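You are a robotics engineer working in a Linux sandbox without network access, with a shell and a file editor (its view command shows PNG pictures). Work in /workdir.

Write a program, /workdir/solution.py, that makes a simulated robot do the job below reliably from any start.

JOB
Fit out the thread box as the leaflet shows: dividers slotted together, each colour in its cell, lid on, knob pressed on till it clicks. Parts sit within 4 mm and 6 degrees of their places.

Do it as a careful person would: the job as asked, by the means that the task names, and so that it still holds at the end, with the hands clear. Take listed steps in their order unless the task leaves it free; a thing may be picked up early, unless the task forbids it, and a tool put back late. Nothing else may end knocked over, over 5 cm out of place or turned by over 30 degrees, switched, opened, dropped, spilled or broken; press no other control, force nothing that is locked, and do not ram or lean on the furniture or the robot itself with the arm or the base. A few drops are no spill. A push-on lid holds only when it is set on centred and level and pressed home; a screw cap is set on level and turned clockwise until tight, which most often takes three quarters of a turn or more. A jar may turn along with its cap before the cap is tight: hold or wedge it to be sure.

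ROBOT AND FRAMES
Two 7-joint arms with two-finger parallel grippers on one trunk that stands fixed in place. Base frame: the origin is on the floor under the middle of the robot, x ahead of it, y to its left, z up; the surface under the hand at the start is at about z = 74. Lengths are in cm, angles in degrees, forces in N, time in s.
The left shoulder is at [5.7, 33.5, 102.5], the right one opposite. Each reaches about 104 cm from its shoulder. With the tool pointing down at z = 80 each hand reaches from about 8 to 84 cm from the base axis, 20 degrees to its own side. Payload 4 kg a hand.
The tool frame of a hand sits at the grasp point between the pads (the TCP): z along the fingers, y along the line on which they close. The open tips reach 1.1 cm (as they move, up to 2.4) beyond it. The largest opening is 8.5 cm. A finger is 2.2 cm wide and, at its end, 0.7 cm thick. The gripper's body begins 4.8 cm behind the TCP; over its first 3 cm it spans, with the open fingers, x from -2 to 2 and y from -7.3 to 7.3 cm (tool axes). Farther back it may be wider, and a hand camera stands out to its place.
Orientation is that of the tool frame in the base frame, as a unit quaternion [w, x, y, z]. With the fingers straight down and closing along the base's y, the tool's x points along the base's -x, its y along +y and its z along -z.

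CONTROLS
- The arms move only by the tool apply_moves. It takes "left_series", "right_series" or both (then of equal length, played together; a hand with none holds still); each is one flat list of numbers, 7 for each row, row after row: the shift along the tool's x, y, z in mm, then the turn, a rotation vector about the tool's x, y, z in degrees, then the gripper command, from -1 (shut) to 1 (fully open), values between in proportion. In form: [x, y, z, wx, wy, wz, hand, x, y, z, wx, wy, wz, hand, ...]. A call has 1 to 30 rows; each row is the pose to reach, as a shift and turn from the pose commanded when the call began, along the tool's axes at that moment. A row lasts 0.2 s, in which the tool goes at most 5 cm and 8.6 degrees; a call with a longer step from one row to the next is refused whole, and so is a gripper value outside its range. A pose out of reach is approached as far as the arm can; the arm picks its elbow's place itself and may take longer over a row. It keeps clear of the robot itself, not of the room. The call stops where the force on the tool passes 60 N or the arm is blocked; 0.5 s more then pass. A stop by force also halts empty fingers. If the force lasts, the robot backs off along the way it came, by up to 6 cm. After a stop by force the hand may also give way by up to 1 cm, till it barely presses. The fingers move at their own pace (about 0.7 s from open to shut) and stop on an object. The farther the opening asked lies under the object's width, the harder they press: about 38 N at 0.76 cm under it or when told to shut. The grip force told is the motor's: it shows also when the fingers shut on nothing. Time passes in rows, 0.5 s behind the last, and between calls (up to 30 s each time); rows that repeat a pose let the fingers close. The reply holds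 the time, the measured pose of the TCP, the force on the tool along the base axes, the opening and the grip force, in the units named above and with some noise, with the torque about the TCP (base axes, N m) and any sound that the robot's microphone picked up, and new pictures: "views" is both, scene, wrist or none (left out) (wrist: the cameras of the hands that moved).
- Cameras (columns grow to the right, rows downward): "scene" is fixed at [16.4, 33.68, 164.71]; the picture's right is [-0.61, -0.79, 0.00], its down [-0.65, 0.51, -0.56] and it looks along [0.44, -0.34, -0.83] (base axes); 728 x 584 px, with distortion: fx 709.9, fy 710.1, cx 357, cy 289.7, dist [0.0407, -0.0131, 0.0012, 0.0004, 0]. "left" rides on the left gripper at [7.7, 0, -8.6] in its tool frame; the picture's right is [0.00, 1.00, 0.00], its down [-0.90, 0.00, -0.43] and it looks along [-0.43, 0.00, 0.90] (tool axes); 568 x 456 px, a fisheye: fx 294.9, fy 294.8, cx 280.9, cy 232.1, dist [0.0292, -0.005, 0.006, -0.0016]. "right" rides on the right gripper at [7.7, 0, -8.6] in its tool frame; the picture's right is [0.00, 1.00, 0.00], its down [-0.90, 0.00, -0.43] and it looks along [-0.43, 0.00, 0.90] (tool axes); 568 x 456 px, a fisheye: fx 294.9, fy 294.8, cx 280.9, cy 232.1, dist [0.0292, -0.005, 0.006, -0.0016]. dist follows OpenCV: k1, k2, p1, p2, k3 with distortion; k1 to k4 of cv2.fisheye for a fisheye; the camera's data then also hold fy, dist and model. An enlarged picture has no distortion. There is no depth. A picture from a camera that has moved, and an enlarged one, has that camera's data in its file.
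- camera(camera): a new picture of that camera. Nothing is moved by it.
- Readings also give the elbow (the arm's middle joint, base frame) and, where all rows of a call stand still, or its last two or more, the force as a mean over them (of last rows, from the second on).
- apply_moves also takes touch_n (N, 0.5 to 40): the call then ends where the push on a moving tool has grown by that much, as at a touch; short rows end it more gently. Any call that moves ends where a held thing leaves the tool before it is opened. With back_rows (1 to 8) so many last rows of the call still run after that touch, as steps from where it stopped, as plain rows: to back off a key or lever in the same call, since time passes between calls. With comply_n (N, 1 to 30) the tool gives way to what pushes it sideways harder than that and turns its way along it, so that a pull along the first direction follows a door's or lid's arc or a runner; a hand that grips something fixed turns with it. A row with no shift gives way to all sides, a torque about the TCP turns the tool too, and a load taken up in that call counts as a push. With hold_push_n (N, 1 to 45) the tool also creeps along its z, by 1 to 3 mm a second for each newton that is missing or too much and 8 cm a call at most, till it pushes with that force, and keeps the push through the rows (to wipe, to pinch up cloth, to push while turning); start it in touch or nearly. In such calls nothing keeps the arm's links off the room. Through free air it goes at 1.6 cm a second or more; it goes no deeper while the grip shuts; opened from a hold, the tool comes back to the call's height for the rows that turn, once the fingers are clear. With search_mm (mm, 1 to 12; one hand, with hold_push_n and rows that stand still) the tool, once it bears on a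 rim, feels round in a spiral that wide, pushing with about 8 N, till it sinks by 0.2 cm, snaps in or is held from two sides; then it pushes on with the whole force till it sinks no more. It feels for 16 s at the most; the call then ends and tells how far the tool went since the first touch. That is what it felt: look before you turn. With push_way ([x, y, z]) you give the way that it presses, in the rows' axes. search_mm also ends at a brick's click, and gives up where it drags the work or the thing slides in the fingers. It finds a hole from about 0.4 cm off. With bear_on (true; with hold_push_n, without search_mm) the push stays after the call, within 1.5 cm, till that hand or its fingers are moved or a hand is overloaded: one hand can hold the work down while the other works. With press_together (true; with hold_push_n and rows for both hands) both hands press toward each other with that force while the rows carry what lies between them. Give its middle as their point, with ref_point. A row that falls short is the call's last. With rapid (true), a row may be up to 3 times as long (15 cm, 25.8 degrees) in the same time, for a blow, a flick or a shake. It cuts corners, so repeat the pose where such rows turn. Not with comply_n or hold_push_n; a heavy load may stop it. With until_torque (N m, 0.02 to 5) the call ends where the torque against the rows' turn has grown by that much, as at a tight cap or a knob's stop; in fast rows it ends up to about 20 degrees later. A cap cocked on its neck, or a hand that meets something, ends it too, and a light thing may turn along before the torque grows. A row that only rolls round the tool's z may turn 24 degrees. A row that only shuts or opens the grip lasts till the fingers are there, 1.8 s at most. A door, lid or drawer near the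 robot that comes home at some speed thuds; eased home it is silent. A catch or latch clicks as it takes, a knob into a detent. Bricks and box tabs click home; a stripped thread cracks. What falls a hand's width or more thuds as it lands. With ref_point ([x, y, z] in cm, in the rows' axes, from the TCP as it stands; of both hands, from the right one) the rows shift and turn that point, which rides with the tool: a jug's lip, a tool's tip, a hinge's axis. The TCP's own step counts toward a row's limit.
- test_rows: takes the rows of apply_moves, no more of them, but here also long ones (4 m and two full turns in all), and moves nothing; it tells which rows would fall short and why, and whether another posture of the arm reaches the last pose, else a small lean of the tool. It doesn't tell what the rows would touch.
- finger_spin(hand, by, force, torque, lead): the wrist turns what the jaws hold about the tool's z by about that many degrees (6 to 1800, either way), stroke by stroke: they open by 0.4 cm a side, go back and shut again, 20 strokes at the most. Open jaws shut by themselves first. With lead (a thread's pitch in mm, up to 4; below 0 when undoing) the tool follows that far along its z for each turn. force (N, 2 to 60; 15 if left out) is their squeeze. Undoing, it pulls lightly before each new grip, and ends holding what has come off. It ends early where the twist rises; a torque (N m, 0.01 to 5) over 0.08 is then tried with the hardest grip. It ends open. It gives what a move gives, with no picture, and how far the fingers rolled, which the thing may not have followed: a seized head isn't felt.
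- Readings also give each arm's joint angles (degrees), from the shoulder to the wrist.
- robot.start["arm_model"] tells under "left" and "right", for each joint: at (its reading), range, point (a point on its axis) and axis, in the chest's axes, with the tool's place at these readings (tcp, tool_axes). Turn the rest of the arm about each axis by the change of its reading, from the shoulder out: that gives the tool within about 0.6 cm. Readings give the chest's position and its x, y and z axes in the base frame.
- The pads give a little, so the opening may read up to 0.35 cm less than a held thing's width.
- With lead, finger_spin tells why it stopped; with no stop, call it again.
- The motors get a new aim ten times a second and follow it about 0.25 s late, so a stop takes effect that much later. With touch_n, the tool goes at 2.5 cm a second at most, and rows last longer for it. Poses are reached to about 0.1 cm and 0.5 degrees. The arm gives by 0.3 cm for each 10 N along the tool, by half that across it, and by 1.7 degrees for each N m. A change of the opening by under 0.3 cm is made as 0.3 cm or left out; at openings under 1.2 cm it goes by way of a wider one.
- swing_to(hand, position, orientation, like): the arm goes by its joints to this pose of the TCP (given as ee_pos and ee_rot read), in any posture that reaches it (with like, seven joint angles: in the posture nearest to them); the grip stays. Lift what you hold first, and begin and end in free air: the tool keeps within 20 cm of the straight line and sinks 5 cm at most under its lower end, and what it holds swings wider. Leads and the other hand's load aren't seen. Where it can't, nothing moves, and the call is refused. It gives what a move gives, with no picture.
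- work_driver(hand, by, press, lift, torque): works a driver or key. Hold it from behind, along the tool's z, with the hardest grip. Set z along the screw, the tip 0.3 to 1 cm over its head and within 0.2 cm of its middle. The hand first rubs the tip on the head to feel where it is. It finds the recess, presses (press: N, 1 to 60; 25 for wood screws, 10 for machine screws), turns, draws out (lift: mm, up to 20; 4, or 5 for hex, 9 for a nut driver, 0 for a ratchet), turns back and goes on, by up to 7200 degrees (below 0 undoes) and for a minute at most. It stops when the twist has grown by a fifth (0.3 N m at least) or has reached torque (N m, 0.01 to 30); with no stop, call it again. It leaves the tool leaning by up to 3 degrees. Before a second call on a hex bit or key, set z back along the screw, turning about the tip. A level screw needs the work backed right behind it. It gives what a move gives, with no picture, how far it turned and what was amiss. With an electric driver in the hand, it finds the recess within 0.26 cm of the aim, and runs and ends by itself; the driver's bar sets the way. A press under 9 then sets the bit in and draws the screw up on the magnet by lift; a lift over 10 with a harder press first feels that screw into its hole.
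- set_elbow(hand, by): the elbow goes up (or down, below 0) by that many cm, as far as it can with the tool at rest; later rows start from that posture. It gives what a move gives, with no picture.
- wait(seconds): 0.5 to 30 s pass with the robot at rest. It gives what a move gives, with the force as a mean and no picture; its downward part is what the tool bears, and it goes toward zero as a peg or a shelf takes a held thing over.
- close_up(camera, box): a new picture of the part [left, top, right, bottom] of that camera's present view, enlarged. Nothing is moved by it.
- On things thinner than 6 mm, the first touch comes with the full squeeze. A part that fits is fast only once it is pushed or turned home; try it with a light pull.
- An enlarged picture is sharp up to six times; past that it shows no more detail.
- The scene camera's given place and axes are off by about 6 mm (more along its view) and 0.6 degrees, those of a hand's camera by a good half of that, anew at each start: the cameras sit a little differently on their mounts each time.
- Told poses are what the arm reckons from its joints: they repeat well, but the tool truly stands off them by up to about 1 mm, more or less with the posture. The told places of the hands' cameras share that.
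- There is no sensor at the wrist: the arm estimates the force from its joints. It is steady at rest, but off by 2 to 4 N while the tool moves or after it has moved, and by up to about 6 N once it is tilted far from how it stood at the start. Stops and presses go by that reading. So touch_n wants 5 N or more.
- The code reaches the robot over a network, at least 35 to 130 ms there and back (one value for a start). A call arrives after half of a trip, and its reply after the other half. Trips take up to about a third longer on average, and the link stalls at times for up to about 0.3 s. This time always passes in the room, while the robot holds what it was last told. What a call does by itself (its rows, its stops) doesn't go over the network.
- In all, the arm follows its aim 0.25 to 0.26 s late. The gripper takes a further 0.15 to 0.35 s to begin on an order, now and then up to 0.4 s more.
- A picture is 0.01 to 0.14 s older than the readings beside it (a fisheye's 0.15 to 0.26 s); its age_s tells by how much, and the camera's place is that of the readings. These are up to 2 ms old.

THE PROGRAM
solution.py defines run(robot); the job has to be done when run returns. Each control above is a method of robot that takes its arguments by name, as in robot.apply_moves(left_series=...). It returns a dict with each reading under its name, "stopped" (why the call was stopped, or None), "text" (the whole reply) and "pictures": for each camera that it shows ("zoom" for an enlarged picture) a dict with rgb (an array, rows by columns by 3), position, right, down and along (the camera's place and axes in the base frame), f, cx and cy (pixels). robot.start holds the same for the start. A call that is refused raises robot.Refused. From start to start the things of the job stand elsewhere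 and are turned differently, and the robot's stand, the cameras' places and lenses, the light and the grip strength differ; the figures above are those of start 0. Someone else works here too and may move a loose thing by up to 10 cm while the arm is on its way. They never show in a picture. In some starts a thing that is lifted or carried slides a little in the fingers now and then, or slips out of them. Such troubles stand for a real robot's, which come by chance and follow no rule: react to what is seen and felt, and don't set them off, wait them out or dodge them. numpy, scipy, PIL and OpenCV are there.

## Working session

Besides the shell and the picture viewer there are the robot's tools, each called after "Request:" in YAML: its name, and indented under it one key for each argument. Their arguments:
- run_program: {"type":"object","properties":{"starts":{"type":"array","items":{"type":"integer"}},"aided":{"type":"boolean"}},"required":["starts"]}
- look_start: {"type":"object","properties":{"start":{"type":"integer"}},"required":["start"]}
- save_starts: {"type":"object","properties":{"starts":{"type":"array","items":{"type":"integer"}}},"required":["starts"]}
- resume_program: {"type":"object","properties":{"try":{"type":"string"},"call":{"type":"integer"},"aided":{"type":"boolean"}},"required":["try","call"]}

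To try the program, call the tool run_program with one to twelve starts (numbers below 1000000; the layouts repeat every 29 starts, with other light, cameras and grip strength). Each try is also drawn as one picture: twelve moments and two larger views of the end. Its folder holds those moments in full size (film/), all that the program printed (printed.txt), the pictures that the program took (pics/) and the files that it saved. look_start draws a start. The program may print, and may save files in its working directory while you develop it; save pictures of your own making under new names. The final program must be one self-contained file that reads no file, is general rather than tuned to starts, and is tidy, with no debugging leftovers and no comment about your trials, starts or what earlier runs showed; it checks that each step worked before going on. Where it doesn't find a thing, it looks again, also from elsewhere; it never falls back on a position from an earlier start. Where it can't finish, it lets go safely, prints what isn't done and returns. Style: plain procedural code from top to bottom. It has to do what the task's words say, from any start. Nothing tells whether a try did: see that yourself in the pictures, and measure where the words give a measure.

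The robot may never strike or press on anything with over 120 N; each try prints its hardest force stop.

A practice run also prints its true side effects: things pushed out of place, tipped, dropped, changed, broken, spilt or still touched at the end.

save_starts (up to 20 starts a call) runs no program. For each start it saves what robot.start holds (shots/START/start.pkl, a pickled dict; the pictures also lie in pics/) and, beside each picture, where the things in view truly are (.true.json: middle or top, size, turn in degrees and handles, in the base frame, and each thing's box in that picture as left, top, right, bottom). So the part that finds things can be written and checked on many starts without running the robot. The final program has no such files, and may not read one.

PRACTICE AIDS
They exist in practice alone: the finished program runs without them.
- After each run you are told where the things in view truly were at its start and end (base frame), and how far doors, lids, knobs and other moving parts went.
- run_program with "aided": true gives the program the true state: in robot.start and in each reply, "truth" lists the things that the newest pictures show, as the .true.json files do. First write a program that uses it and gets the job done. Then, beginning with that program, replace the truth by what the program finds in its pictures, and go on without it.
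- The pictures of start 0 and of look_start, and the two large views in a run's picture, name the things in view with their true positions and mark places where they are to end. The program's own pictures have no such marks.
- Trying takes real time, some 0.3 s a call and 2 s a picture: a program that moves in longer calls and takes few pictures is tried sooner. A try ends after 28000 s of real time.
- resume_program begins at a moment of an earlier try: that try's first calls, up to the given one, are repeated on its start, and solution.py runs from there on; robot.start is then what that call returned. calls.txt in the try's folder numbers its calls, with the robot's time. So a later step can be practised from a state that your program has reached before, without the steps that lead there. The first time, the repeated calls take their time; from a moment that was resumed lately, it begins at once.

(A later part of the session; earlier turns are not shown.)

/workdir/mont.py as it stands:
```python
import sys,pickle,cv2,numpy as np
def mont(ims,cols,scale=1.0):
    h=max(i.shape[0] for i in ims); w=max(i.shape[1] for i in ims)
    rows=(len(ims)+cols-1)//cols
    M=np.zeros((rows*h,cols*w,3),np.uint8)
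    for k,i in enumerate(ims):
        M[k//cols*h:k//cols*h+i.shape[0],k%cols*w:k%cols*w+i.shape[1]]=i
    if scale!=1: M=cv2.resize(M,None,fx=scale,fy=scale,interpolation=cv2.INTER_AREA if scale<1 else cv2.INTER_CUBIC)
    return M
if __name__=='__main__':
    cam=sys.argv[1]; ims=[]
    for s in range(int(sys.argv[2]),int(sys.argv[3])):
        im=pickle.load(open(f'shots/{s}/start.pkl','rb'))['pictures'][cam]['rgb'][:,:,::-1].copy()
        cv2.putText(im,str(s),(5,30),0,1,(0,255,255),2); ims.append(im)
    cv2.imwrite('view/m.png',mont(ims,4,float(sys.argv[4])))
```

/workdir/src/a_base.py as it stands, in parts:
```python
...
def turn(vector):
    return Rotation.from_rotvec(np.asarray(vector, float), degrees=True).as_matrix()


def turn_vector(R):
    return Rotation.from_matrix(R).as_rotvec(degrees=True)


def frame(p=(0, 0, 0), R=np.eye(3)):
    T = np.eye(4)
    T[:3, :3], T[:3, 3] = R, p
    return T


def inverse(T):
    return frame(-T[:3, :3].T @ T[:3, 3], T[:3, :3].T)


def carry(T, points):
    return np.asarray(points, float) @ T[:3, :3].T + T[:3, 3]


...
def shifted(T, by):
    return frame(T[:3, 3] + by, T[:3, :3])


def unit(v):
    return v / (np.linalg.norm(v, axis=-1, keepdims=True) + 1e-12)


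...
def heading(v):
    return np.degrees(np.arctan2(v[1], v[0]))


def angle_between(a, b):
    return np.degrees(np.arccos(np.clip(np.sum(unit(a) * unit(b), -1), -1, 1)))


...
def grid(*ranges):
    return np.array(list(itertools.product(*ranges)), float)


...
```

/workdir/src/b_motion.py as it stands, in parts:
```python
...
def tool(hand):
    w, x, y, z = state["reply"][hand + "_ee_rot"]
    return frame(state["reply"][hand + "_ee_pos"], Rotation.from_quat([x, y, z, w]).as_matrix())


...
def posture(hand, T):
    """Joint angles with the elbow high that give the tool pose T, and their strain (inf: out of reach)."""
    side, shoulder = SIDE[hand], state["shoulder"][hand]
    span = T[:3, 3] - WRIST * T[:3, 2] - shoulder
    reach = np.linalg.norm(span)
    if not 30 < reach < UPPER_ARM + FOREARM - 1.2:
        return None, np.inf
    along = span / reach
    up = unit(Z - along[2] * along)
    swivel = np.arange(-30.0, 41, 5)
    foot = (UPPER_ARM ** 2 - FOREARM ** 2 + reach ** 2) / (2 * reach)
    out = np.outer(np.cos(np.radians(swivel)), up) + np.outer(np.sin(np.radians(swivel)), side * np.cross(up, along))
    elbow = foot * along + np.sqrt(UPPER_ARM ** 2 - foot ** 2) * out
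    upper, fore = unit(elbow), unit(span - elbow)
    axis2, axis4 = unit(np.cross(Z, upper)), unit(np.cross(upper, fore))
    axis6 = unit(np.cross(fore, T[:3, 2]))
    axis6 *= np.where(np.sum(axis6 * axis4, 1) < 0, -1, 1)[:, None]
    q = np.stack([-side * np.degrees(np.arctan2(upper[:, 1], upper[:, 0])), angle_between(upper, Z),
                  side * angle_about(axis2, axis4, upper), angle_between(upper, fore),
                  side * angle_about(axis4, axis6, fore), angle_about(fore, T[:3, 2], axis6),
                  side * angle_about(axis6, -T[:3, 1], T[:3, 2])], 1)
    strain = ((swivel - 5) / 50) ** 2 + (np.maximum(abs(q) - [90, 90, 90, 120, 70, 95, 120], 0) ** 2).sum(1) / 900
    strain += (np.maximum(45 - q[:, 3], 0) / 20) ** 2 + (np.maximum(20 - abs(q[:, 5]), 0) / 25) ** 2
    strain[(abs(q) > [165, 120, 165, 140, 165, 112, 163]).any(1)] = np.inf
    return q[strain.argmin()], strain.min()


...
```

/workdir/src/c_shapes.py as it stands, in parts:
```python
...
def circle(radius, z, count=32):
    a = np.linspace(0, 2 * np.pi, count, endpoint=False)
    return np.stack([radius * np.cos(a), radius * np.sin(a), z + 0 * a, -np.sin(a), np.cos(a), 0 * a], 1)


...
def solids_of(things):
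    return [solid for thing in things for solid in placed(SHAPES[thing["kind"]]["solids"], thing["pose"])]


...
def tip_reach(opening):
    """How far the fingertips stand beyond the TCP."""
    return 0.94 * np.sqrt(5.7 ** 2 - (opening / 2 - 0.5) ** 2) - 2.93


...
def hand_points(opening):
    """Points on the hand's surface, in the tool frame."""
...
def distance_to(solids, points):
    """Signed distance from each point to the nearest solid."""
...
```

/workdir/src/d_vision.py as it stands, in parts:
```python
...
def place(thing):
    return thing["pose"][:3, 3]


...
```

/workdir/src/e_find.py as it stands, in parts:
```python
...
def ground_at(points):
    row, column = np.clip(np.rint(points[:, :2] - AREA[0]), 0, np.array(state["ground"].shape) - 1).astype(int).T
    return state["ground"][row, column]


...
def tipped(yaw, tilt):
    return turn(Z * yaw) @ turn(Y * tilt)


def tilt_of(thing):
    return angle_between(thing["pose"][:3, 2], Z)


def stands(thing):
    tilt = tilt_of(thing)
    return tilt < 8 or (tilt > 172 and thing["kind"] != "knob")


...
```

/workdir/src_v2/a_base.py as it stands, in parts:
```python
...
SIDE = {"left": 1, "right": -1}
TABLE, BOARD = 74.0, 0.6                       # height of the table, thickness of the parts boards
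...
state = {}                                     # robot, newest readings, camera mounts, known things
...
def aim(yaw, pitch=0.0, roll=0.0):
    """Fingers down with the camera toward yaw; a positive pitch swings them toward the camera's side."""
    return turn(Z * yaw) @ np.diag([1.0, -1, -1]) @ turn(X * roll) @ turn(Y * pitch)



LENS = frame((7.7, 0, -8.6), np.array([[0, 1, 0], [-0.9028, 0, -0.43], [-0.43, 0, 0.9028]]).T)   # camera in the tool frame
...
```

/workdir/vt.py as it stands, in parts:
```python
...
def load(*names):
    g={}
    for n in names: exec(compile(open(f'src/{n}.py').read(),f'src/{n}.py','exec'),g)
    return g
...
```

```bash
cd /workdir; cat > src/f_plan.py <<'EOF'


# ---------------------------------------------------------------- where things belong, and how to take them there

ORDER = [*DIVIDERS, *THREAD, "lid", "knob"]
WIDTH = {"divider": 0.4, "reel": 3.5, "lid": 0.5, "knob": 2.4}       # where the fingers hold it
SPINS = range(0, 360, 15)


def places_of(name):
    """The poses that count as a thing's place: in the box, seen with its label in front, or on the lid."""
    if name == "knob":
        return [state["things"]["lid"]["pose"] @ frame(7.6 * Z, turn(Z * spin)) for spin in SPINS]
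    if name == "lid":
        poses = [frame(2 * Z, turn(Z * spin)) for spin in range(0, 360, 90)]
    elif name in THREAD:
        row, column = divmod(list(THREAD).index(name), 3)
        poses = [frame((5.4 * (column - 1), 5.4 * (1 - row), 4.9), tipped(spin, flip)) for spin in SPINS for flip in (0, 180)]
    else:
        side = 2.7 if "first" in name else -2.7
        poses = [frame((0, side, 3.8), tipped(spin, 0)) if "lower" in name else frame((side, 0, 3.8), tipped(spin + 90, 180))
                 for spin in (0, 180)]
    return [state["things"]["box"]["pose"] @ pose for pose in poses]


def nearest_pose(poses, to):
    return max(poses, key=lambda pose: np.sum(pose[:3, :3] * to[:3, :3]))


def in_place(name):
    thing = state["things"][name]
    off = inverse(nearest_pose(places_of(name), thing["pose"])) @ thing["pose"]
    askew = angle_between(off[:3, 2], Z) if thing["kind"] in ("reel", "knob") else np.linalg.norm(turn_vector(off[:3, :3]))
    return np.linalg.norm(off[:3, 3]) < 0.34 and askew < 5


def standing_places(thing):
    """Poses on free parts of the table in which a tumbled thing can be set down, upright or half way there."""
    spots = grid(range(38, 60, 2), range(-44, 45, 2), [TABLE])
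    others = solids_of(other for other in state["things"].values() if other is not thing)
    level = np.all([ground_at(spots + rim) == TABLE for rim in circle(2.5, 0, 8)[:, :3]], 0)
    merit = np.minimum(distance_to(others, spots + 2 * Z), 13) - 0.15 * np.linalg.norm(spots - place(thing), axis=1) - 99 * ~level
    tilts = (0, 180) if thing["kind"] == "reel" else (90,) if tilt_of(thing) > 125 else (0,)
    poses = []
    for _ in range(3):
        spot = spots[merit.argmax()]
        merit[np.linalg.norm(spots - spot, axis=1) < 9] = -999
        poses += [frame(spot + RESTS[thing["kind"]][tilt] * Z, tipped(spin, tilt)) for spin in range(0, 360, 30) for tilt in tilts]
    return poses


def grip_at(tips, R, width):
    return frame(tips - R[:, 2] * tip_reach(width), R)


def divider_grips(pose):
    """By the middle of its top edge; a hand that has to lean tips the divider over its bottom edge as it shuts."""
    for end, pitch, roll in itertools.product((0, 180), range(-45, 50, 5), range(-24, 25, 4)):
        foot = frame(pose[:3, 3] - 1.8 * Z, turn(Z * (heading(pose[:3, 0]) + end)))
        leaning = foot @ frame(R=turn(X * roll))
        grip = leaning @ grip_at(3.6 * Z + 1.6 * aim(0, pitch)[:, 2], aim(0, pitch), 0.4)
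        yield grip, leaning @ inverse(foot) @ pose, 2 + 0.07 * abs(roll), (roll / 10) ** 2 + (pitch / 35) ** 2


def lid_grips(pose):
    """By its peg, with the fingers' lowest corner just over the window."""
    for yaw, pitch in itertools.product(SPINS, range(-25, 26, 5)):
        R = aim(yaw, pitch)
        tips = carry(pose, (6.58 + 0.5 * np.sin(np.radians(abs(pitch)))) * Z) + 0.6 * np.sign(pitch) * R[:, 0]
        yield grip_at(tips, R, 0.5), pose, 2.0, (pitch / 12) ** 2


def round_grips(thing):
    """Across the axis of a reel or the knob: from any side when it stands, else from either end."""
    pose, upright = thing["pose"], min(tilt_of(thing), 180 - tilt_of(thing)) < 8
    axis = pose[:3, 2] * (-1 if thing["kind"] == "reel" and pose[2, 2] < 0 else 1)
    if thing["kind"] == "knob":
        choices = [(0.45, depth, aside, 4 * (0.55 - depth) + abs(aside)) for depth in (0.55, 0.35) for aside in (-0.3, 0, 0.3)]
    elif upright:
        choices = [(1.9, 0.8, 0, 0), (2.3, 0.7, 0, 0.6), (2.5, 0.5, 0, 2)]
    else:
        choices = [(along, 0.7, 0, 0) for along in (-1.4, 0, 1.4)]
    yaws = SPINS if upright else heading(axis) + np.array([0, 180])
    for yaw, pitch, (along, depth, aside, cost) in itertools.product(yaws, (-45, -30, -15, 0, 15, 30, 45, 60), choices):
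        R = aim(yaw, pitch)
        grip = grip_at(place(thing) + along * axis + R @ (aside, 0, depth), R, WIDTH[thing["kind"]])
        yield grip, pose, WIDTH[thing["kind"]] + 1.5, cost + (pitch / 35) ** 2


def hand_line(T):
    return carry(T, np.outer((0, -10, -20, -30), Z))


def reach_cost(hand, T):
    """The arm's strain at T and a little above it; inf where it can't get, or comes near the wall or the other hand."""
    line, other = hand_line(T), hand_line(tool(OTHER[hand]))
    if np.linalg.norm(line[:, None] - other, axis=-1).min() < 16 or carry(T, hand_points(8.5))[:, 1].min() < state["wall"]:
        return np.inf
    return max(posture(hand, T)[1], posture(hand, shifted(T, 7 * Z))[1])


def room_cost(T, openings, obstacles):
    """Grows as the hand comes near the obstacles; inf where it would touch them or the ground."""
    local = np.vstack([hand_points(round(opening, 1)) for opening in openings])
    points, allowance = carry(T, local), 0.04 * np.maximum(-local[:, 2], 0)
    low = points[:, 2] < TABLE + 13
    points, allowance = points[low], allowance[low]
    near = [solid for solid in obstacles if np.linalg.norm(solid[0][:3, 3] - T[:3, 3]) < 15 + solid[1].max()]
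    room = (distance_to(near, points) - allowance).min() if near else 9
    floor = (points[:, 2] - ground_at(points) - allowance).min()
    return (0.6 / room) ** 2 + 0.15 / floor if room > 0.1 and floor > 0.1 else np.inf


def plan_carry(hand, thing, goals):
    """The easiest way for this hand to take the thing and set it down in one of the goal poses, or None."""
    kind, width, known = thing["kind"], WIDTH[thing["kind"]], {}
    obstacles = solids_of(other for other in state["things"].values() if other is not thing)

    def cost(T, opening):
        key = (np.rint(T[:3] * 20 + 0.123).astype(int).tobytes(), opening)
        if key not in known:
            known[key] = reach_cost(hand, T) if T[2, 2] < -0.4 else np.inf
            if np.isfinite(known[key]):
                known[key] += room_cost(T, (width, opening), obstacles)
        return known[key]

    grips = divider_grips(thing["pose"]) if kind == "divider" else lid_grips(thing["pose"]) if kind == "lid" else round_grips(thing)
    grips = sorted(((extra + cost(grip, opening), grip, pose, opening) for grip, pose, opening, extra in grips), key=lambda g: g[0])
    best = dict(cost=np.inf)
    for first, grip, pose, opening in grips:
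        if first >= best["cost"]:
            break
        hold = inverse(grip) @ pose
        for goal in goals:
            end = goal @ inverse(hold)
            total = first + cost(end, width + 0.9) + 0.1 * (1 - end[:3, 0] @ grip[:3, 0])
            if total < best["cost"]:
                best = dict(cost=total, hand=hand, thing=thing, grip=inverse(thing["pose"]) @ grip, hold=hold, opening=opening, goal=goal)
    return best if np.isfinite(best["cost"]) else None


def viewpoint(hand, eye, target):
    """The easiest tool pose with the camera at eye and the target well in its picture, or None."""
    poses = [frame(eye - R @ LENS[:3, 3], R) for R in (aim(*angles) for angles in grid(SPINS, range(-30, 46, 15)))]
    askance = [angle_between(carry(inverse(T @ LENS), target), (0, -0.1, 1)) for T in poses]
    costs = [reach_cost(hand, T) + (angle / 15) ** 2 if angle < 35 else np.inf for T, angle in zip(poses, askance)]
    return poses[np.argmin(costs)] if min(costs) < 12 else None
EOF
cat > p1.py <<'EOF'
# offline planner test on true layouts
from vt import *
import json
g=load('a_base','b_motion','c_shapes','d_vision','e_find','f_plan'); globals().update(g)
np.set_printoptions(precision=1,suppress=True,linewidth=200)
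def settool(h,T):
    x,y,z,w=Rotation.from_matrix(T[:3,:3]).as_quat(); state['reply'].update({h+'_ee_rot':(w,x,y,z),h+'_ee_pos':T[:3,3]})
def desc(T):
    return f"y{heading(np.cross(Z,T[:3,1])*-1*-1):.0f}p{np.degrees(np.arcsin(T[2,0])):.0f}r{np.degrees(np.arcsin(T[2,1])):.0f}"
for s in range(int(sys.argv[1]),int(sys.argv[2])):
    T={}
    for c in ['scene','left','right']:
        for t in json.load(open(f'shots/{s}/pics/000_{c}.true.json'))['things']: T[(t['name'],tuple(t['centre']))]=t
    th={}; D=sorted([t for t in T.values() if 'div' in t['name']],key=lambda t:t['centre'][0])
    for n,t in zip(DIVIDERS,D): th[n]=dict(kind='divider',pose=frame(t['centre'],tipped(t['yaw'],t['tilt'])))
    for t in T.values():
        n=t['name']; c=np.array(t['centre'])
        if n=='thread box': th['box']=dict(kind='box',pose=frame(c-2.8*Z,tipped(t['yaw'],0)))
        elif n=='window lid': th['lid']=dict(kind='lid',pose=frame(c-3.6*Z,tipped(t['yaw'],0)))
        elif n=='lid knob': th['knob']=dict(kind='knob',pose=frame(c,tipped(t['yaw'],t['tilt'])))
        elif 'reel' in n:
            yaw=t['yaw']+90
            if 20<t['tilt']<70: yaw=heading(place(th['box'])-c)
            th[n.split()[0]]=dict(kind='reel',pose=frame(c,tipped(yaw if t['tilt']>10 else 0,t['tilt'])))
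    gr=np.full((64,124),TABLE+.6); gr[:20,:]=TABLE
    for n,t in th.items():
        if t['kind'] in('reel','knob'):
            i,j=np.rint(place(t)[:2]-AREA[0]).astype(int); low=round(place(t)[2],1) in (75.7,76.9,77.2) and t['kind']=='reel' or place(t)[2]<75.4
            gr[max(i-3,0):i+4,max(j-3,0):j+4]=TABLE+(0 if low else .6)
    state.update(things=th,ground=gr,reply={},shoulder={h:np.array([5.7,33.5*SIDE[h],102.5]) for h in SIDE},wall=min(place(t)[1]-(9 if n=='lid' else 0) for n,t in th.items())-11)
    b=place(th['box']); W={}
    for h in SIDE: settool(h,frame((44,31*SIDE[h],102),aim(0)))
    for h in SIDE: settool(OTHER[h],frame((44,-61*SIDE[h],102),aim(0))); W[h]=viewpoint(h,b+(-19,23*SIDE[h],28),b+8*Z)
    out=[]; t0=time.time()
    for n in ORDER:
        if n not in th: out.append(n+'?'); continue
        t=th[n]
        for k in range(3):
            h='left' if place(t)[1]>b[1] else 'right'
            settool(OTHER[h],W[OTHER[h]]); up=stands(t); t1=time.time()
            p=plan_carry(h,t,places_of(n) if up else standing_places(t))
            if p is None: out.append(f'**NONE {n} {place(t)} t{tilt_of(t):.0f}**'); t['pose']=places_of(n)[0]; break
            if p['cost']>5 or not up: out.append(f"{n[:8]}{'' if up else '^'} c{p['cost']:.1f} {desc(t['pose']@p['grip'])}>{desc(p['goal']@inverse(p['hold']))}")
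            t['pose']=p['goal']
            if up: break
    print(s,f'{time.time()-t0:.0f}s',[desc(W[h]) for h in SIDE],'; '.join(out),flush=True)
EOF
export OMP_NUM_THREADS=1; python3 p1.py 0 15 > /tmp/a.txt 2>&1 & python3 p1.py 15 29 > /tmp/b.txt 2>&1; wait; cat /tmp/a.txt /tmp/b.txt
```

```text
0 17s ['y120p-30r0', 'y-135p-30r0'] **NONE first upper divider [77.5 23.2 76.4] t180**
1 15s ['y120p-30r0', 'y-135p-30r0'] **NONE second lower divider [73.7 18.2 76.4] t0**; pink^ c1.7 y-0p30r0>y60p-60r0
2 17s ['y135p-30r0', 'y-120p-30r0'] **NONE first upper divider [82.5 33.2 76.4] t180**; **NONE purple [ 59.  -42.2  75.7] t90**; white^ c1.5 y6p-30r0>y30p60r-0
3 16s ['y135p-30r0', 'y-120p-30r0'] **NONE second upper divider [86.3 38.2 76.4] t180**; purple^ c2.6 y2p-30r-0>y-90p61r0
4 19s ['y135p-30r0', 'y-120p-30r0'] red^ c5.1 y179p30r0>y-120p-60r-0
5 19s ['y135p-30r0', 'y-135p-30r0'] yellow^ c1.5 y-5p-30r0>y-0p60r-0; green^ c1.6 y-91p30r0>y-90p-60r0
6 18s ['y120p-30r0', 'y-135p-30r0'] **NONE first upper divider [72.5 23.2 76.4] t180**; green^ c1.6 y-95p30r0>y-60p-60r0
7 18s ['y120p-30r0', 'y-135p-30r0'] **NONE second upper divider [81.3 23.2 76.4] t180**; knob^ c1.0 y-16p15r-0>y-30p-45r-0
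8 17s ['y135p-30r0', 'y-135p-30r0'] **NONE first upper divider [77.5 28.2 76.4] t180**
9 18s ['y135p-30r0', 'y-120p-30r0'] purple^ c4.0 y94p-30r0>y120p60r0
10 19s ['y135p-30r0', 'y-135p-30r0'] 
11 19s ['y135p-30r0', 'y-120p-30r0'] 
12 17s ['y120p-30r0', 'y-135p-30r0'] **NONE first upper divider [77.5 23.2 76.4] t180**
13 20s ['y135p-30r0', 'y-120p-30r0'] 
14 18s ['y120p-30r0', 'y-135p-30r0'] second u c6.1 y90p-44r12>y170p-45r-0; red^ c2.7 y-5p-30r-0>y-120p60r-0
15 20s ['y135p-30r0', 'y-135p-30r0'] 
16 19s ['y135p-30r0', 'y-120p-30r0'] blue^ c1.2 y-72p15r-0>y0p57r-0
17 17s ['y135p-30r0', 'y-120p-30r0'] 
18 22s ['y135p-30r0', 'y-135p-30r0'] **NONE first upper divider [77.5 33.2 76.4] t180**
19 16s ['y120p-30r0', 'y-135p-30r0'] **NONE first upper divider [82.5 23.2 76.4] t180**; second u c5.0 y-90p19r-16>y3p20r0; white^ c1.5 y0p30r0>y90p-59r0
20 16s ['y135p-30r0', 'y-120p-30r0'] blue^ c1.4 y-56p15r-0>y0p56r-0
21 14s ['y120p-30r0', 'y-135p-30r0'] **NONE second upper divider [86.3 23.2 76.4] t180**; orange^ c2.6 y-0p30r0>y90p-60r0; **NONE blue [67.9  6.2 75.7] t90**
22 17s ['y120p-30r0', 'y-135p-30r0'] **NONE second lower divider [73.7 23.2 76.4] t0**; red^ c2.9 y-176p30r-0>y-120p-61r-0
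23 17s ['y120p-30r0', 'y-135p-30r0'] **NONE first upper divider [72.5 23.2 76.4] t180**; blue^ c2.2 y-105p-30r0>y-30p59r-0
24 18s ['y135p-30r0', 'y-135p-30r0'] yellow^ c1.6 y-3p-30r-0>y-0p60r-0
25 20s ['y135p-30r0', 'y-135p-30r0'] black^ c1.8 y2p-30r0>y-90p60r-0
26 17s ['y135p-30r0', 'y-120p-30r0'] **NONE red [43.3 32.7 75.7] t90**
27 18s ['y135p-30r0', 'y-135p-30r0'] red^ c3.1 y-3p-30r-0>y-90p60r-0; green^ c2.1 y0p-30r0>y-60p60r0; **NONE knob [ 54.7 -47.   75.1] t180**
28 15s ['y120p-30r0', 'y-135p-30r0'] **NONE first upper divider [77.5 28.2 76.4] t180**
```

```bash
cd /workdir; python3 - <<'EOF'
s=open('p1.py').read()
s=s.replace("if p is None: out.append","if p is None and len(sys.argv)>3: why(h,t,places_of(n) if up else standing_places(t))\n            if p is None: out.append")
s=s.replace("for s in range(int","""def why(h,t,goals):
    import collections
    obst=solids_of(o for o in state['things'].values() if o is not t); w=WIDTH[t['kind']]
    def r(T,op):
        if T[2,2]>=-.4: return 'flat'
        if np.linalg.norm(hand_line(T)[:,None]-hand_line(tool(OTHER[h])),axis=-1).min()<16: return 'other'
        if carry(T,hand_points(8.5))[:,1].min()<state['wall']: return 'wall'
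        if not np.isfinite(posture(h,T)[1]): return 'reach'
        if not np.isfinite(posture(h,shifted(T,7*Z))[1]): return 'reach7'
        if not np.isfinite(room_cost(T,(w,op),[])): return 'ground'
        return 'ok' if np.isfinite(room_cost(T,(w,op),obst)) else 'room'
    G=list(divider_grips(t['pose']) if t['kind']=='divider' else round_grips(t)); C=collections.defaultdict(collections.Counter); E=collections.defaultdict(collections.Counter)
    for grip,pose,op,_ in G:
        a=r(grip,op); k=round(np.degrees(np.arcsin(grip[2,0]))/5)*5; C[k][a]+=1
        if a=='ok':
            for goal in goals: E[k][r(goal@inverse(inverse(grip)@pose),w+.9)]+=1
    for k in sorted(C): print('  ',k,dict(C[k]),'->',dict(E[k]))
for s in range(int""")
open('p1.py','w').write(s)
EOF
export OMP_NUM_THREADS=1; (python3 p1.py 0 1 w;python3 p1.py 2 3 w; python3 p1.py 26 27 w)  > /tmp/a.txt 2>&1 & (python3 p1.py 21 22 w; python3 p1.py 27 28 w) > /tmp/b.txt 2>&1; wait; cat /tmp/a.txt /tmp/b.txt | tr -d "'"
```

```text
   -45 {ok: 4, reach: 14} -> {other: 4, reach: 4}
   -40 {ok: 9, reach: 17} -> {other: 9, reach: 9}
   -35 {ok: 12, reach: 17, reach7: 1} -> {other: 12, reach: 12}
   -30 {ok: 10, reach: 15, reach7: 1} -> {other: 10, reach: 10}
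   -25 {ok: 13, reach: 16, reach7: 1} -> {other: 13, reach: 13}
   -20 {ok: 11, reach7: 1, reach: 14} -> {other: 11, reach: 11}
   -15 {ok: 11, reach7: 2, reach: 13} -> {other: 11, reach: 11}
   -10 {ok: 11, reach7: 2, reach: 13} -> {other: 11, reach: 11}
   -5 {ok: 12, reach: 14} -> {reach7: 12, reach: 12}
   0 {ok: 12, reach: 14} -> {reach: 24}
   5 {ok: 12, reach: 14} -> {reach: 12, reach7: 12}
   10 {ok: 11, reach7: 2, reach: 13} -> {reach: 11, other: 11}
   15 {ok: 11, reach7: 2, reach: 13} -> {reach: 11, other: 11}
   20 {ok: 11, reach: 14, reach7: 1} -> {reach: 11, other: 11}
   25 {ok: 13, reach: 16, reach7: 1} -> {reach: 13, other: 13}
   30 {ok: 10, reach: 15, reach7: 1} -> {reach: 10, other: 10}
   35 {ok: 12, reach: 17, reach7: 1} -> {reach: 12, other: 12}
   40 {ok: 9, reach: 17} -> {reach: 9, other: 9}
   45 {reach: 14, ok: 4} -> {other: 4, reach: 4}
0 22s [y120p-30r0, y-135p-30r0] **NONE first upper divider [77.5 23.2 76.4] t180**
   -45 {reach: 18} -> {}
   -40 {ok: 5, reach: 20, reach7: 1} -> {other: 5, reach: 5}
   -35 {ok: 8, reach: 22} -> {other: 8, reach: 8}
   -30 {ok: 6, reach: 18, reach7: 2} -> {other: 6, reach: 6}
   -25 {ok: 10, reach: 20} -> {other: 10, reach: 10}
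   -20 {ok: 8, reach: 18} -> {other: 8, reach: 8}
   -15 {ok: 8, reach: 18} -> {other: 8, reach: 8}
   -10 {ok: 8, reach: 18} -> {other: 8, reach: 8}
   -5 {ok: 8, reach7: 2, reach: 16} -> {other: 8, reach: 8}
   0 {ok: 8, reach7: 2, reach: 16} -> {reach: 16}
   5 {ok: 8, reach7: 2, reach: 16} -> {reach: 8, other: 8}
   10 {ok: 8, reach: 18} -> {reach: 8, other: 8}
   15 {ok: 8, reach: 18} -> {reach: 8, other: 8}
   20 {ok: 8, reach: 18} -> {reach: 8, other: 8}
   25 {ok: 10, reach: 20} -> {reach: 10, other: 10}
   30 {ok: 6, reach7: 2, reach: 18} -> {reach: 6, other: 6}
   35 {ok: 8, reach: 22} -> {reach: 8, other: 8}
   40 {reach7: 1, reach: 20, ok: 5} -> {reach: 5, other: 5}
   45 {reach: 18} -> {}
   -45 {wall: 3, room: 3} -> {}
   -30 {wall: 3, room: 3} -> {}
   -15 {wall: 3, room: 1, ok: 2} -> {flat: 144}
   0 {ok: 5, wall: 1} -> {flat: 360}
   15 {room: 1, ok: 2, wall: 3} -> {flat: 144}
   30 {room: 3, wall: 3} -> {}
   45 {room: 3, wall: 3} -> {}
   60 {room: 3, wall: 3} -> {}
2 19s [y135p-30r0, y-120p-30r0] **NONE first upper divider [82.5 33.2 76.4] t180**; **NONE purple [ 59.  -42.2  75.7] t90**; white^ c1.5 y6p-30r0>y30p60r-0
   -45 {reach: 3, ground: 1, room: 2} -> {}
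   -30 {reach: 3, room: 3} -> {}
   -15 {ok: 3, reach: 2, room: 1} -> {flat: 216}
   0 {ok: 6} -> {flat: 432}
   15 {room: 1, ok: 3, reach: 2} -> {flat: 216}
   30 {room: 2, ok: 1, reach: 3} -> {flat: 36, ground: 23, reach: 10, other: 2, reach7: 1}
   45 {ground: 1, room: 2, reach: 3} -> {}
   60 {reach: 6} -> {}
26 19s [y135p-30r0, y-120p-30r0] **NONE red [43.3 32.7 75.7] t90**
   -45 {reach: 18} -> {}
   -40 {ok: 1, reach: 25} -> {reach: 1, other: 1}
   -35 {ok: 3, reach: 27} -> {reach: 3, other: 3}
   -30 {ok: 2, reach: 23, reach7: 1} -> {reach: 2, other: 2}
   -25 {ok: 4, reach: 25, reach7: 1} -> {reach: 4, other: 4}
   -20 {ok: 4, reach: 22} -> {reach: 4, other: 4}
   -15 {ok: 5, reach: 21} -> {reach: 5, other: 5}
   -10 {ok: 5, reach: 21} -> {reach: 5, other: 5}
   -5 {ok: 4, reach7: 1, reach: 21} -> {reach: 4, other: 4}
   0 {ok: 4, reach7: 2, reach: 20} -> {reach: 8}
   5 {ok: 4, reach: 21, reach7: 1} -> {other: 4, reach: 4}
   10 {ok: 5, reach: 21} -> {other: 5, reach: 5}
   15 {ok: 5, reach: 21} -> {other: 5, reach: 5}
   20 {ok: 4, reach: 22} -> {other: 4, reach: 4}
   25 {ok: 4, reach: 25, reach7: 1} -> {other: 4, reach: 4}
   30 {reach: 23, reach7: 1, ok: 2} -> {reach: 2, other: 2}
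   35 {reach: 27, ok: 3} -> {reach: 3, other: 3}
   40 {reach: 25, ok: 1} -> {reach: 1, other: 1}
   45 {reach: 18} -> {}
   -45 {other: 3, ground: 2, room: 1} -> {}
   -30 {reach: 3, room: 3} -> {}
   -15 {ok: 3, reach7: 1, room: 2} -> {flat: 216}
   0 {room: 2, ok: 4} -> {flat: 288}
   15 {room: 2, ok: 3, reach7: 1} -> {flat: 216}
   30 {room: 3, reach: 3} -> {}
   45 {ground: 2, room: 1, other: 3} -> {}
   60 {ground: 2, room: 1, other: 3} -> {}
21 18s [y120p-30r0, y-135p-30r0] **NONE second upper divider [86.3 23.2 76.4] t180**; orange^ c2.6 y-0p30r0>y90p-60r0; **NONE blue [67.9  6.2 75.7] t90**
   -45 {reach: 36, ground: 54, wall: 54} -> {}
   -30 {ground: 90, wall: 54} -> {}
   -15 {ground: 85, ok: 17, wall: 42} -> {flat: 612}
   0 {ground: 72, ok: 72} -> {flat: 2592}
   15 {ground: 93, ok: 19, wall: 32} -> {flat: 684}
   30 {ground: 88, wall: 54, reach7: 1, reach: 1} -> {}
   45 {reach: 36, ground: 54, wall: 54} -> {}
   60 {reach: 36, wall: 66, ground: 37, reach7: 5} -> {}
27 23s [y135p-30r0, y-135p-30r0] red^ c3.1 y-3p-30r-0>y-90p60r-0; green^ c2.1 y0p-30r0>y-60p60r0; **NONE knob [ 54.7 -47.   75.1] t180**
```

```bash
cd /workdir; python3 - <<'EOF'
p='src/f_plan.py'; s=open(p).read()
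a=s.index('def standing_places'); b=s.index('def grip_at')
s=s[:a]+'''def spare_places(thing, tilts):
    """Poses with these tilts on free parts of the table, where a thing can be set down to be gripped anew."""
    spots = grid(range(38, 60, 2), range(-44, 45, 2), [TABLE])
    others = solids_of(other for other in state["things"].values() if other is not thing)
    level = np.all([ground_at(spots + rim) == TABLE for rim in circle(2.5, 0, 8)[:, :3]], 0)
    merit = np.minimum(distance_to(others, spots + 2 * Z), 13) - 0.15 * np.linalg.norm(spots - place(thing), axis=1) - 99 * ~level
    poses = []
    for _ in range(3):
        spot = spots[merit.argmax()]
        merit[np.linalg.norm(spots - spot, axis=1) < 9] = -999
        poses += [frame(spot + RESTS[thing["kind"]][tilt] * Z, tipped(spin, tilt)) for spin in range(0, 360, 30) for tilt in tilts]
    return poses


def next_places(name):
    """Lists of poses to bring a thing to next, the best first: its place, a quarter turn nearer upright, or just into the open."""
    thing = state["things"][name]
    if stands(thing):
        return [places_of(name)]
    if thing["kind"] == "reel":
        return [spare_places(thing, (0, 180)), spare_places(thing, (90,))]
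    turned, as_it_is = (90, 180) if tilt_of(thing) > 125 else (0, 60)
    return [[shifted(pose, 0.003 * turned * Z) for pose in spare_places(thing, (turned,))], spare_places(thing, (as_it_is,))]


'''+s[b:]
s=s.replace('''        choices = [(0.45, depth, aside, 4 * (0.55 - depth) + abs(aside)) for depth in (0.55, 0.35) for aside in (-0.3, 0, 0.3)]
''','''        choices = [(along, depth, aside, 4 * (0.55 - depth) + abs(aside))
                   for along, depth in ((0.45, 0.55), (0.45, 0.35), (0.15, 0.25)) for aside in (-0.3, 0, 0.3)]
''')
s=s.replace('''    return max(posture(hand, T)[1], posture(hand, shifted(T, 7 * Z))[1])''','''    camera_low = max(-0.5 - T[2, 0], 0)
    return max(posture(hand, T)[1], posture(hand, shifted(T, 7 * Z))[1]) + 30 * camera_low ** 2''')
s=s.replace("0.04 * np.maximum","0.05 * np.maximum")
open(p,'w').write(s)
s=open('p1.py').read()
s=s.replace("b+(-19,23*SIDE[h],28)","b+(-20,29*SIDE[h],30)").replace("range(3):","range(5):")
s=s.replace("            p=plan_carry(h,t,places_of(n) if up else standing_places(t))\n","            for goals in next_places(n):\n                p=plan_carry(h,t,goals)\n                if p and p['cost']<10: break\n")
s=s.replace("places_of(n) if up else standing_places(t)","goals").replace("[desc(W[h]) for h in SIDE],","")
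open('p1.py','w').write(s)
EOF
export OMP_NUM_THREADS=1; python3 p1.py 0 15 > /tmp/a.txt 2>&1 & python3 p1.py 15 29 > /tmp/b.txt 2>&1; wait; cat /tmp/a.txt /tmp/b.txt
```

```text
0 19s 
1 16s pink^ c1.9 y-0p-30r0>y-120p60r-0
2 20s purple^ c0.4 y85p0r0>y90p0r0; purple^ c1.7 y90p-30r0>y120p60r0; white^ c1.5 y6p-30r0>y30p60r-0
3 17s **NONE second upper divider [86.3 38.2 76.4] t180**; purple^ c2.8 y2p-30r-0>y-90p61r0
4 22s red^ c0.3 y-1p0r0>y0p0r0; red^ c1.4 y0p-30r0>y-90p60r0
5 18s yellow^ c1.5 y-5p-30r0>y-0p60r-0; green^ c1.9 y89p-30r0>y120p60r-0
6 18s green^ c1.9 y85p-30r0>y120p60r0
7 17s knob^ c1.7 y-16p30r-0>y-30p-30r-0
8 18s 
9 19s purple^ c4.1 y94p-30r0>y120p60r0
10 20s 
11 22s 
12 19s 
13 25s 
14 19s red^ c2.7 y-5p-30r-0>y-120p60r-0
15 22s 
16 21s blue^ c1.2 y-72p15r-0>y0p57r-0
17 17s 
18 26s 
19 15s second u c5.0 y-90p19r-16>y3p20r0; white^ c1.5 y0p-30r0>y-60p61r0
20 16s blue^ c1.4 y-56p15r-0>y0p56r-0
21 15s second u c5.0 y-90p19r-16>y6p20r0; orange^ c3.0 y180p-30r0>y-120p60r0; blue^ c0.7 y-95p0r0>y-90p0r0; blue^ c1.5 y-90p-30r0>y-90p60r0
22 16s red^ c3.1 y4p-30r0>y-120p61r0
23 17s blue^ c2.2 y-105p-30r0>y-30p59r-0
24 19s yellow^ c1.6 y-3p-30r-0>y-0p60r-0
25 21s black^ c1.8 y2p-30r0>y-90p60r-0
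26 20s red^ c0.3 y-1p-0r0>y-0p0r0; red^ c1.3 y-0p-30r0>y-90p60r-0
27 36s red^ c3.3 y-3p-30r-0>y-90p60r-0; green^ c2.2 y0p-30r0>y-60p60r0; knob^ c1.7 y-75p-0r-0>y-74p-0r-0; knob^ c1.7 y-75p0r-0>y-75p0r-0; knob^ c1.7 y-75p0r-0>y-75p0r-0; knob^ c1.7 y-75p0r-0>y-75p0r-0; knob^ c1.7 y-75p0r-0>y-75p0r-0
28 18s 
```

```bash
cd /workdir; sed -i 's/if p is None and len(sys.argv)>3: why(h,t,goals)/if len(sys.argv)>3 and (p is None or n=="knob" and k==1): why(h,t,next_places(n)[0])/' p1.py; export OMP_NUM_THREADS=1; (python3 p1.py 3 4 w)  > /tmp/a.txt 2>&1 & (python3 p1.py 27 28 w) > /tmp/b.txt 2>&1; wait; cat /tmp/a.txt /tmp/b.txt | tr -d "'" | cut -c1-200
```

```text
   -45 {reach: 18} -> {}
   -40 {reach: 26} -> {}
   -35 {reach: 28, ok: 2} -> {other: 2, reach7: 2}
   -30 {reach7: 1, reach: 23, ok: 2} -> {other: 2, reach7: 2}
   -25 {ok: 5, reach: 23, reach7: 2} -> {reach7: 5, other: 2, reach: 3}
   -20 {ok: 4, reach: 21, reach7: 1} -> {reach7: 4, reach: 4}
   -15 {ok: 5, reach: 21} -> {reach7: 5, reach: 5}
   -10 {ok: 5, reach7: 1, reach: 20} -> {reach7: 5, reach: 5}
   -5 {ok: 5, reach7: 1, reach: 20} -> {reach: 10}
   0 {ok: 6, reach: 20} -> {reach: 12}
   5 {ok: 5, reach: 20, reach7: 1} -> {reach: 10}
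   10 {ok: 5, reach: 20, reach7: 1} -> {reach: 5, reach7: 5}
   15 {ok: 5, reach: 21} -> {reach: 5, reach7: 5}
   20 {ok: 4, reach7: 1, reach: 21} -> {reach: 4, reach7: 4}
   25 {ok: 5, reach7: 2, reach: 23} -> {reach: 3, reach7: 5, other: 2}
   30 {ok: 2, reach: 23, reach7: 1} -> {other: 2, reach7: 2}
   35 {ok: 2, reach: 28} -> {other: 2, reach7: 2}
   40 {reach: 26} -> {}
   45 {reach: 18} -> {}
3 18s **NONE second upper divider [86.3 38.2 76.4] t180**; purple^ c2.8 y2p-30r-0>y-90p61r0
   -45 {ground: 136, ok: 14, room: 3, reach: 63} -> {flat: 468, ground: 20, reach: 11, wall: 3, reach7: 1, other: 1}
   -30 {ground: 127, ok: 36, reach: 53} -> {flat: 1224, reach: 31, ground: 32, wall: 7, other: 2}
   -15 {ground: 144, ok: 72} -> {flat: 2592}
   0 {ground: 72, ok: 144} -> {flat: 5184}
   15 {ground: 144, ok: 72} -> {flat: 2592}
   30 {reach: 53, ground: 127, ok: 36} -> {reach: 31, ground: 32, wall: 7, other: 2, flat: 1224}
   45 {reach: 63, ground: 136, ok: 17} -> {ground: 20, reach: 11, wall: 3, reach7: 1, other: 1, flat: 576}
   60 {reach: 90, reach7: 14, ground: 112} -> {}
27 40s red^ c3.3 y-3p-30r-0>y-90p60r-0; green^ c2.2 y0p-30r0>y-60p60r0; knob^ c1.7 y-75p-0r-0>y-74p-0r-0; knob^ c1.7 y-75p0r-0>y-75p0r-0; knob^ c1.7 y-75p0r-0>y-75p0r-0; knob^ c1.7 y-75p0r-0>y-75p0r-0
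```

```bash
cd /workdir; python3 - <<'EOF'
p='src/f_plan.py'; s=open(p).read()
s=s.replace('''        poses += [frame(spot + RESTS[thing["kind"]][tilt] * Z, tipped(spin, tilt)) for spin in range(0, 360, 30) for tilt in tilts]''',
'''        poses += [frame(spot + RESTS[thing["kind"]][abs(tilt)] * Z, tipped(spin, tilt)) for spin in range(0, 360, 30) for tilt in tilts]''')
s=s.replace('''spare_places(thing, (90,))]
    turned, as_it_is = (90, 180) if tilt_of(thing) > 125 else (0, 60)
    return [[shifted(pose, 0.003 * turned * Z) for pose in spare_places(thing, (turned,))], spare_places(thing, (as_it_is,))]
''','''spare_places(thing, (90, -90))]
    if tilt_of(thing) > 125:
        return [[shifted(pose, 0.25 * Z) for pose in spare_places(thing, (90, -90))], spare_places(thing, (180,))]
    return [spare_places(thing, (0,)), spare_places(thing, (60, -60))]
''')
s=s.replace('''        yield grip, pose, WIDTH[thing["kind"]] + 1.5''','''        square = unit(np.cross(R[:, 1], pose[:3, 2]))
        gripped = frame(place(thing), np.stack([square, np.cross(pose[:3, 2], square), pose[:3, 2]], 1))
        yield grip, gripped, WIDTH[thing["kind"]] + 1.5''')
s=s.replace("shifted(T, 7 * Z)","shifted(T, ENTRY * Z)").replace("SPINS = range(0, 360, 15)\n","SPINS = range(0, 360, 15)\nENTRY = 4.3                                                          # so far over its place a load is clear of the box\n")
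open(p,'w').write(s)
p='src/b_motion.py'; s=open(p).read()
s=s.replace("FOREARM - 1.2","FOREARM - 0.9")
open(p,'w').write(s)
EOF
sed -i 's/7\*Z/ENTRY*Z/' p1.py
export OMP_NUM_THREADS=1; (python3 p1.py 2 4;python3 p1.py 7 8; python3 p1.py 19 22)  > /tmp/a.txt 2>&1 & (python3 p1.py 26 28; python3 p1.py 14 15) > /tmp/b.txt 2>&1; wait; cat /tmp/a.txt /tmp/b.txt | tr -d "'" | cut -c1-300
```

```text
2 22s purple^ c0.4 y85p0r0>y90p-0r-0; purple^ c1.7 y90p-30r0>y120p60r0; white^ c1.4 y6p-30r0>y30p60r-0
3 18s second u c6.0 y90p14r16>y-101p15r-0; purple^ c2.8 y2p-30r-0>y-90p61r0
7 22s knob^ c1.6 y164p-15r0>y120p45r0
19 19s white^ c1.4 y0p-30r0>y-60p61r0
20 19s blue^ c1.4 y-56p15r-0>y-0p56r-0
21 18s orange^ c3.0 y180p-30r0>y-120p60r0; blue^ c0.7 y-95p0r0>y-90p0r-0; blue^ c1.4 y-90p-30r0>y-90p60r0
26 23s red^ c0.3 y-1p-0r0>y-0p-0r0; red^ c1.3 y-0p-30r0>y-90p60r-0
27 24s red^ c3.3 y-3p-30r-0>y-90p60r-0; green^ c2.2 y0p-30r0>y-60p60r0; knob^ c3.9 y105p-30r-0>y120p60r0; knob^ c2.3 y120p-30r0>y120p60r0
14 20s red^ c2.7 y-5p-30r-0>y-120p60r-0
```

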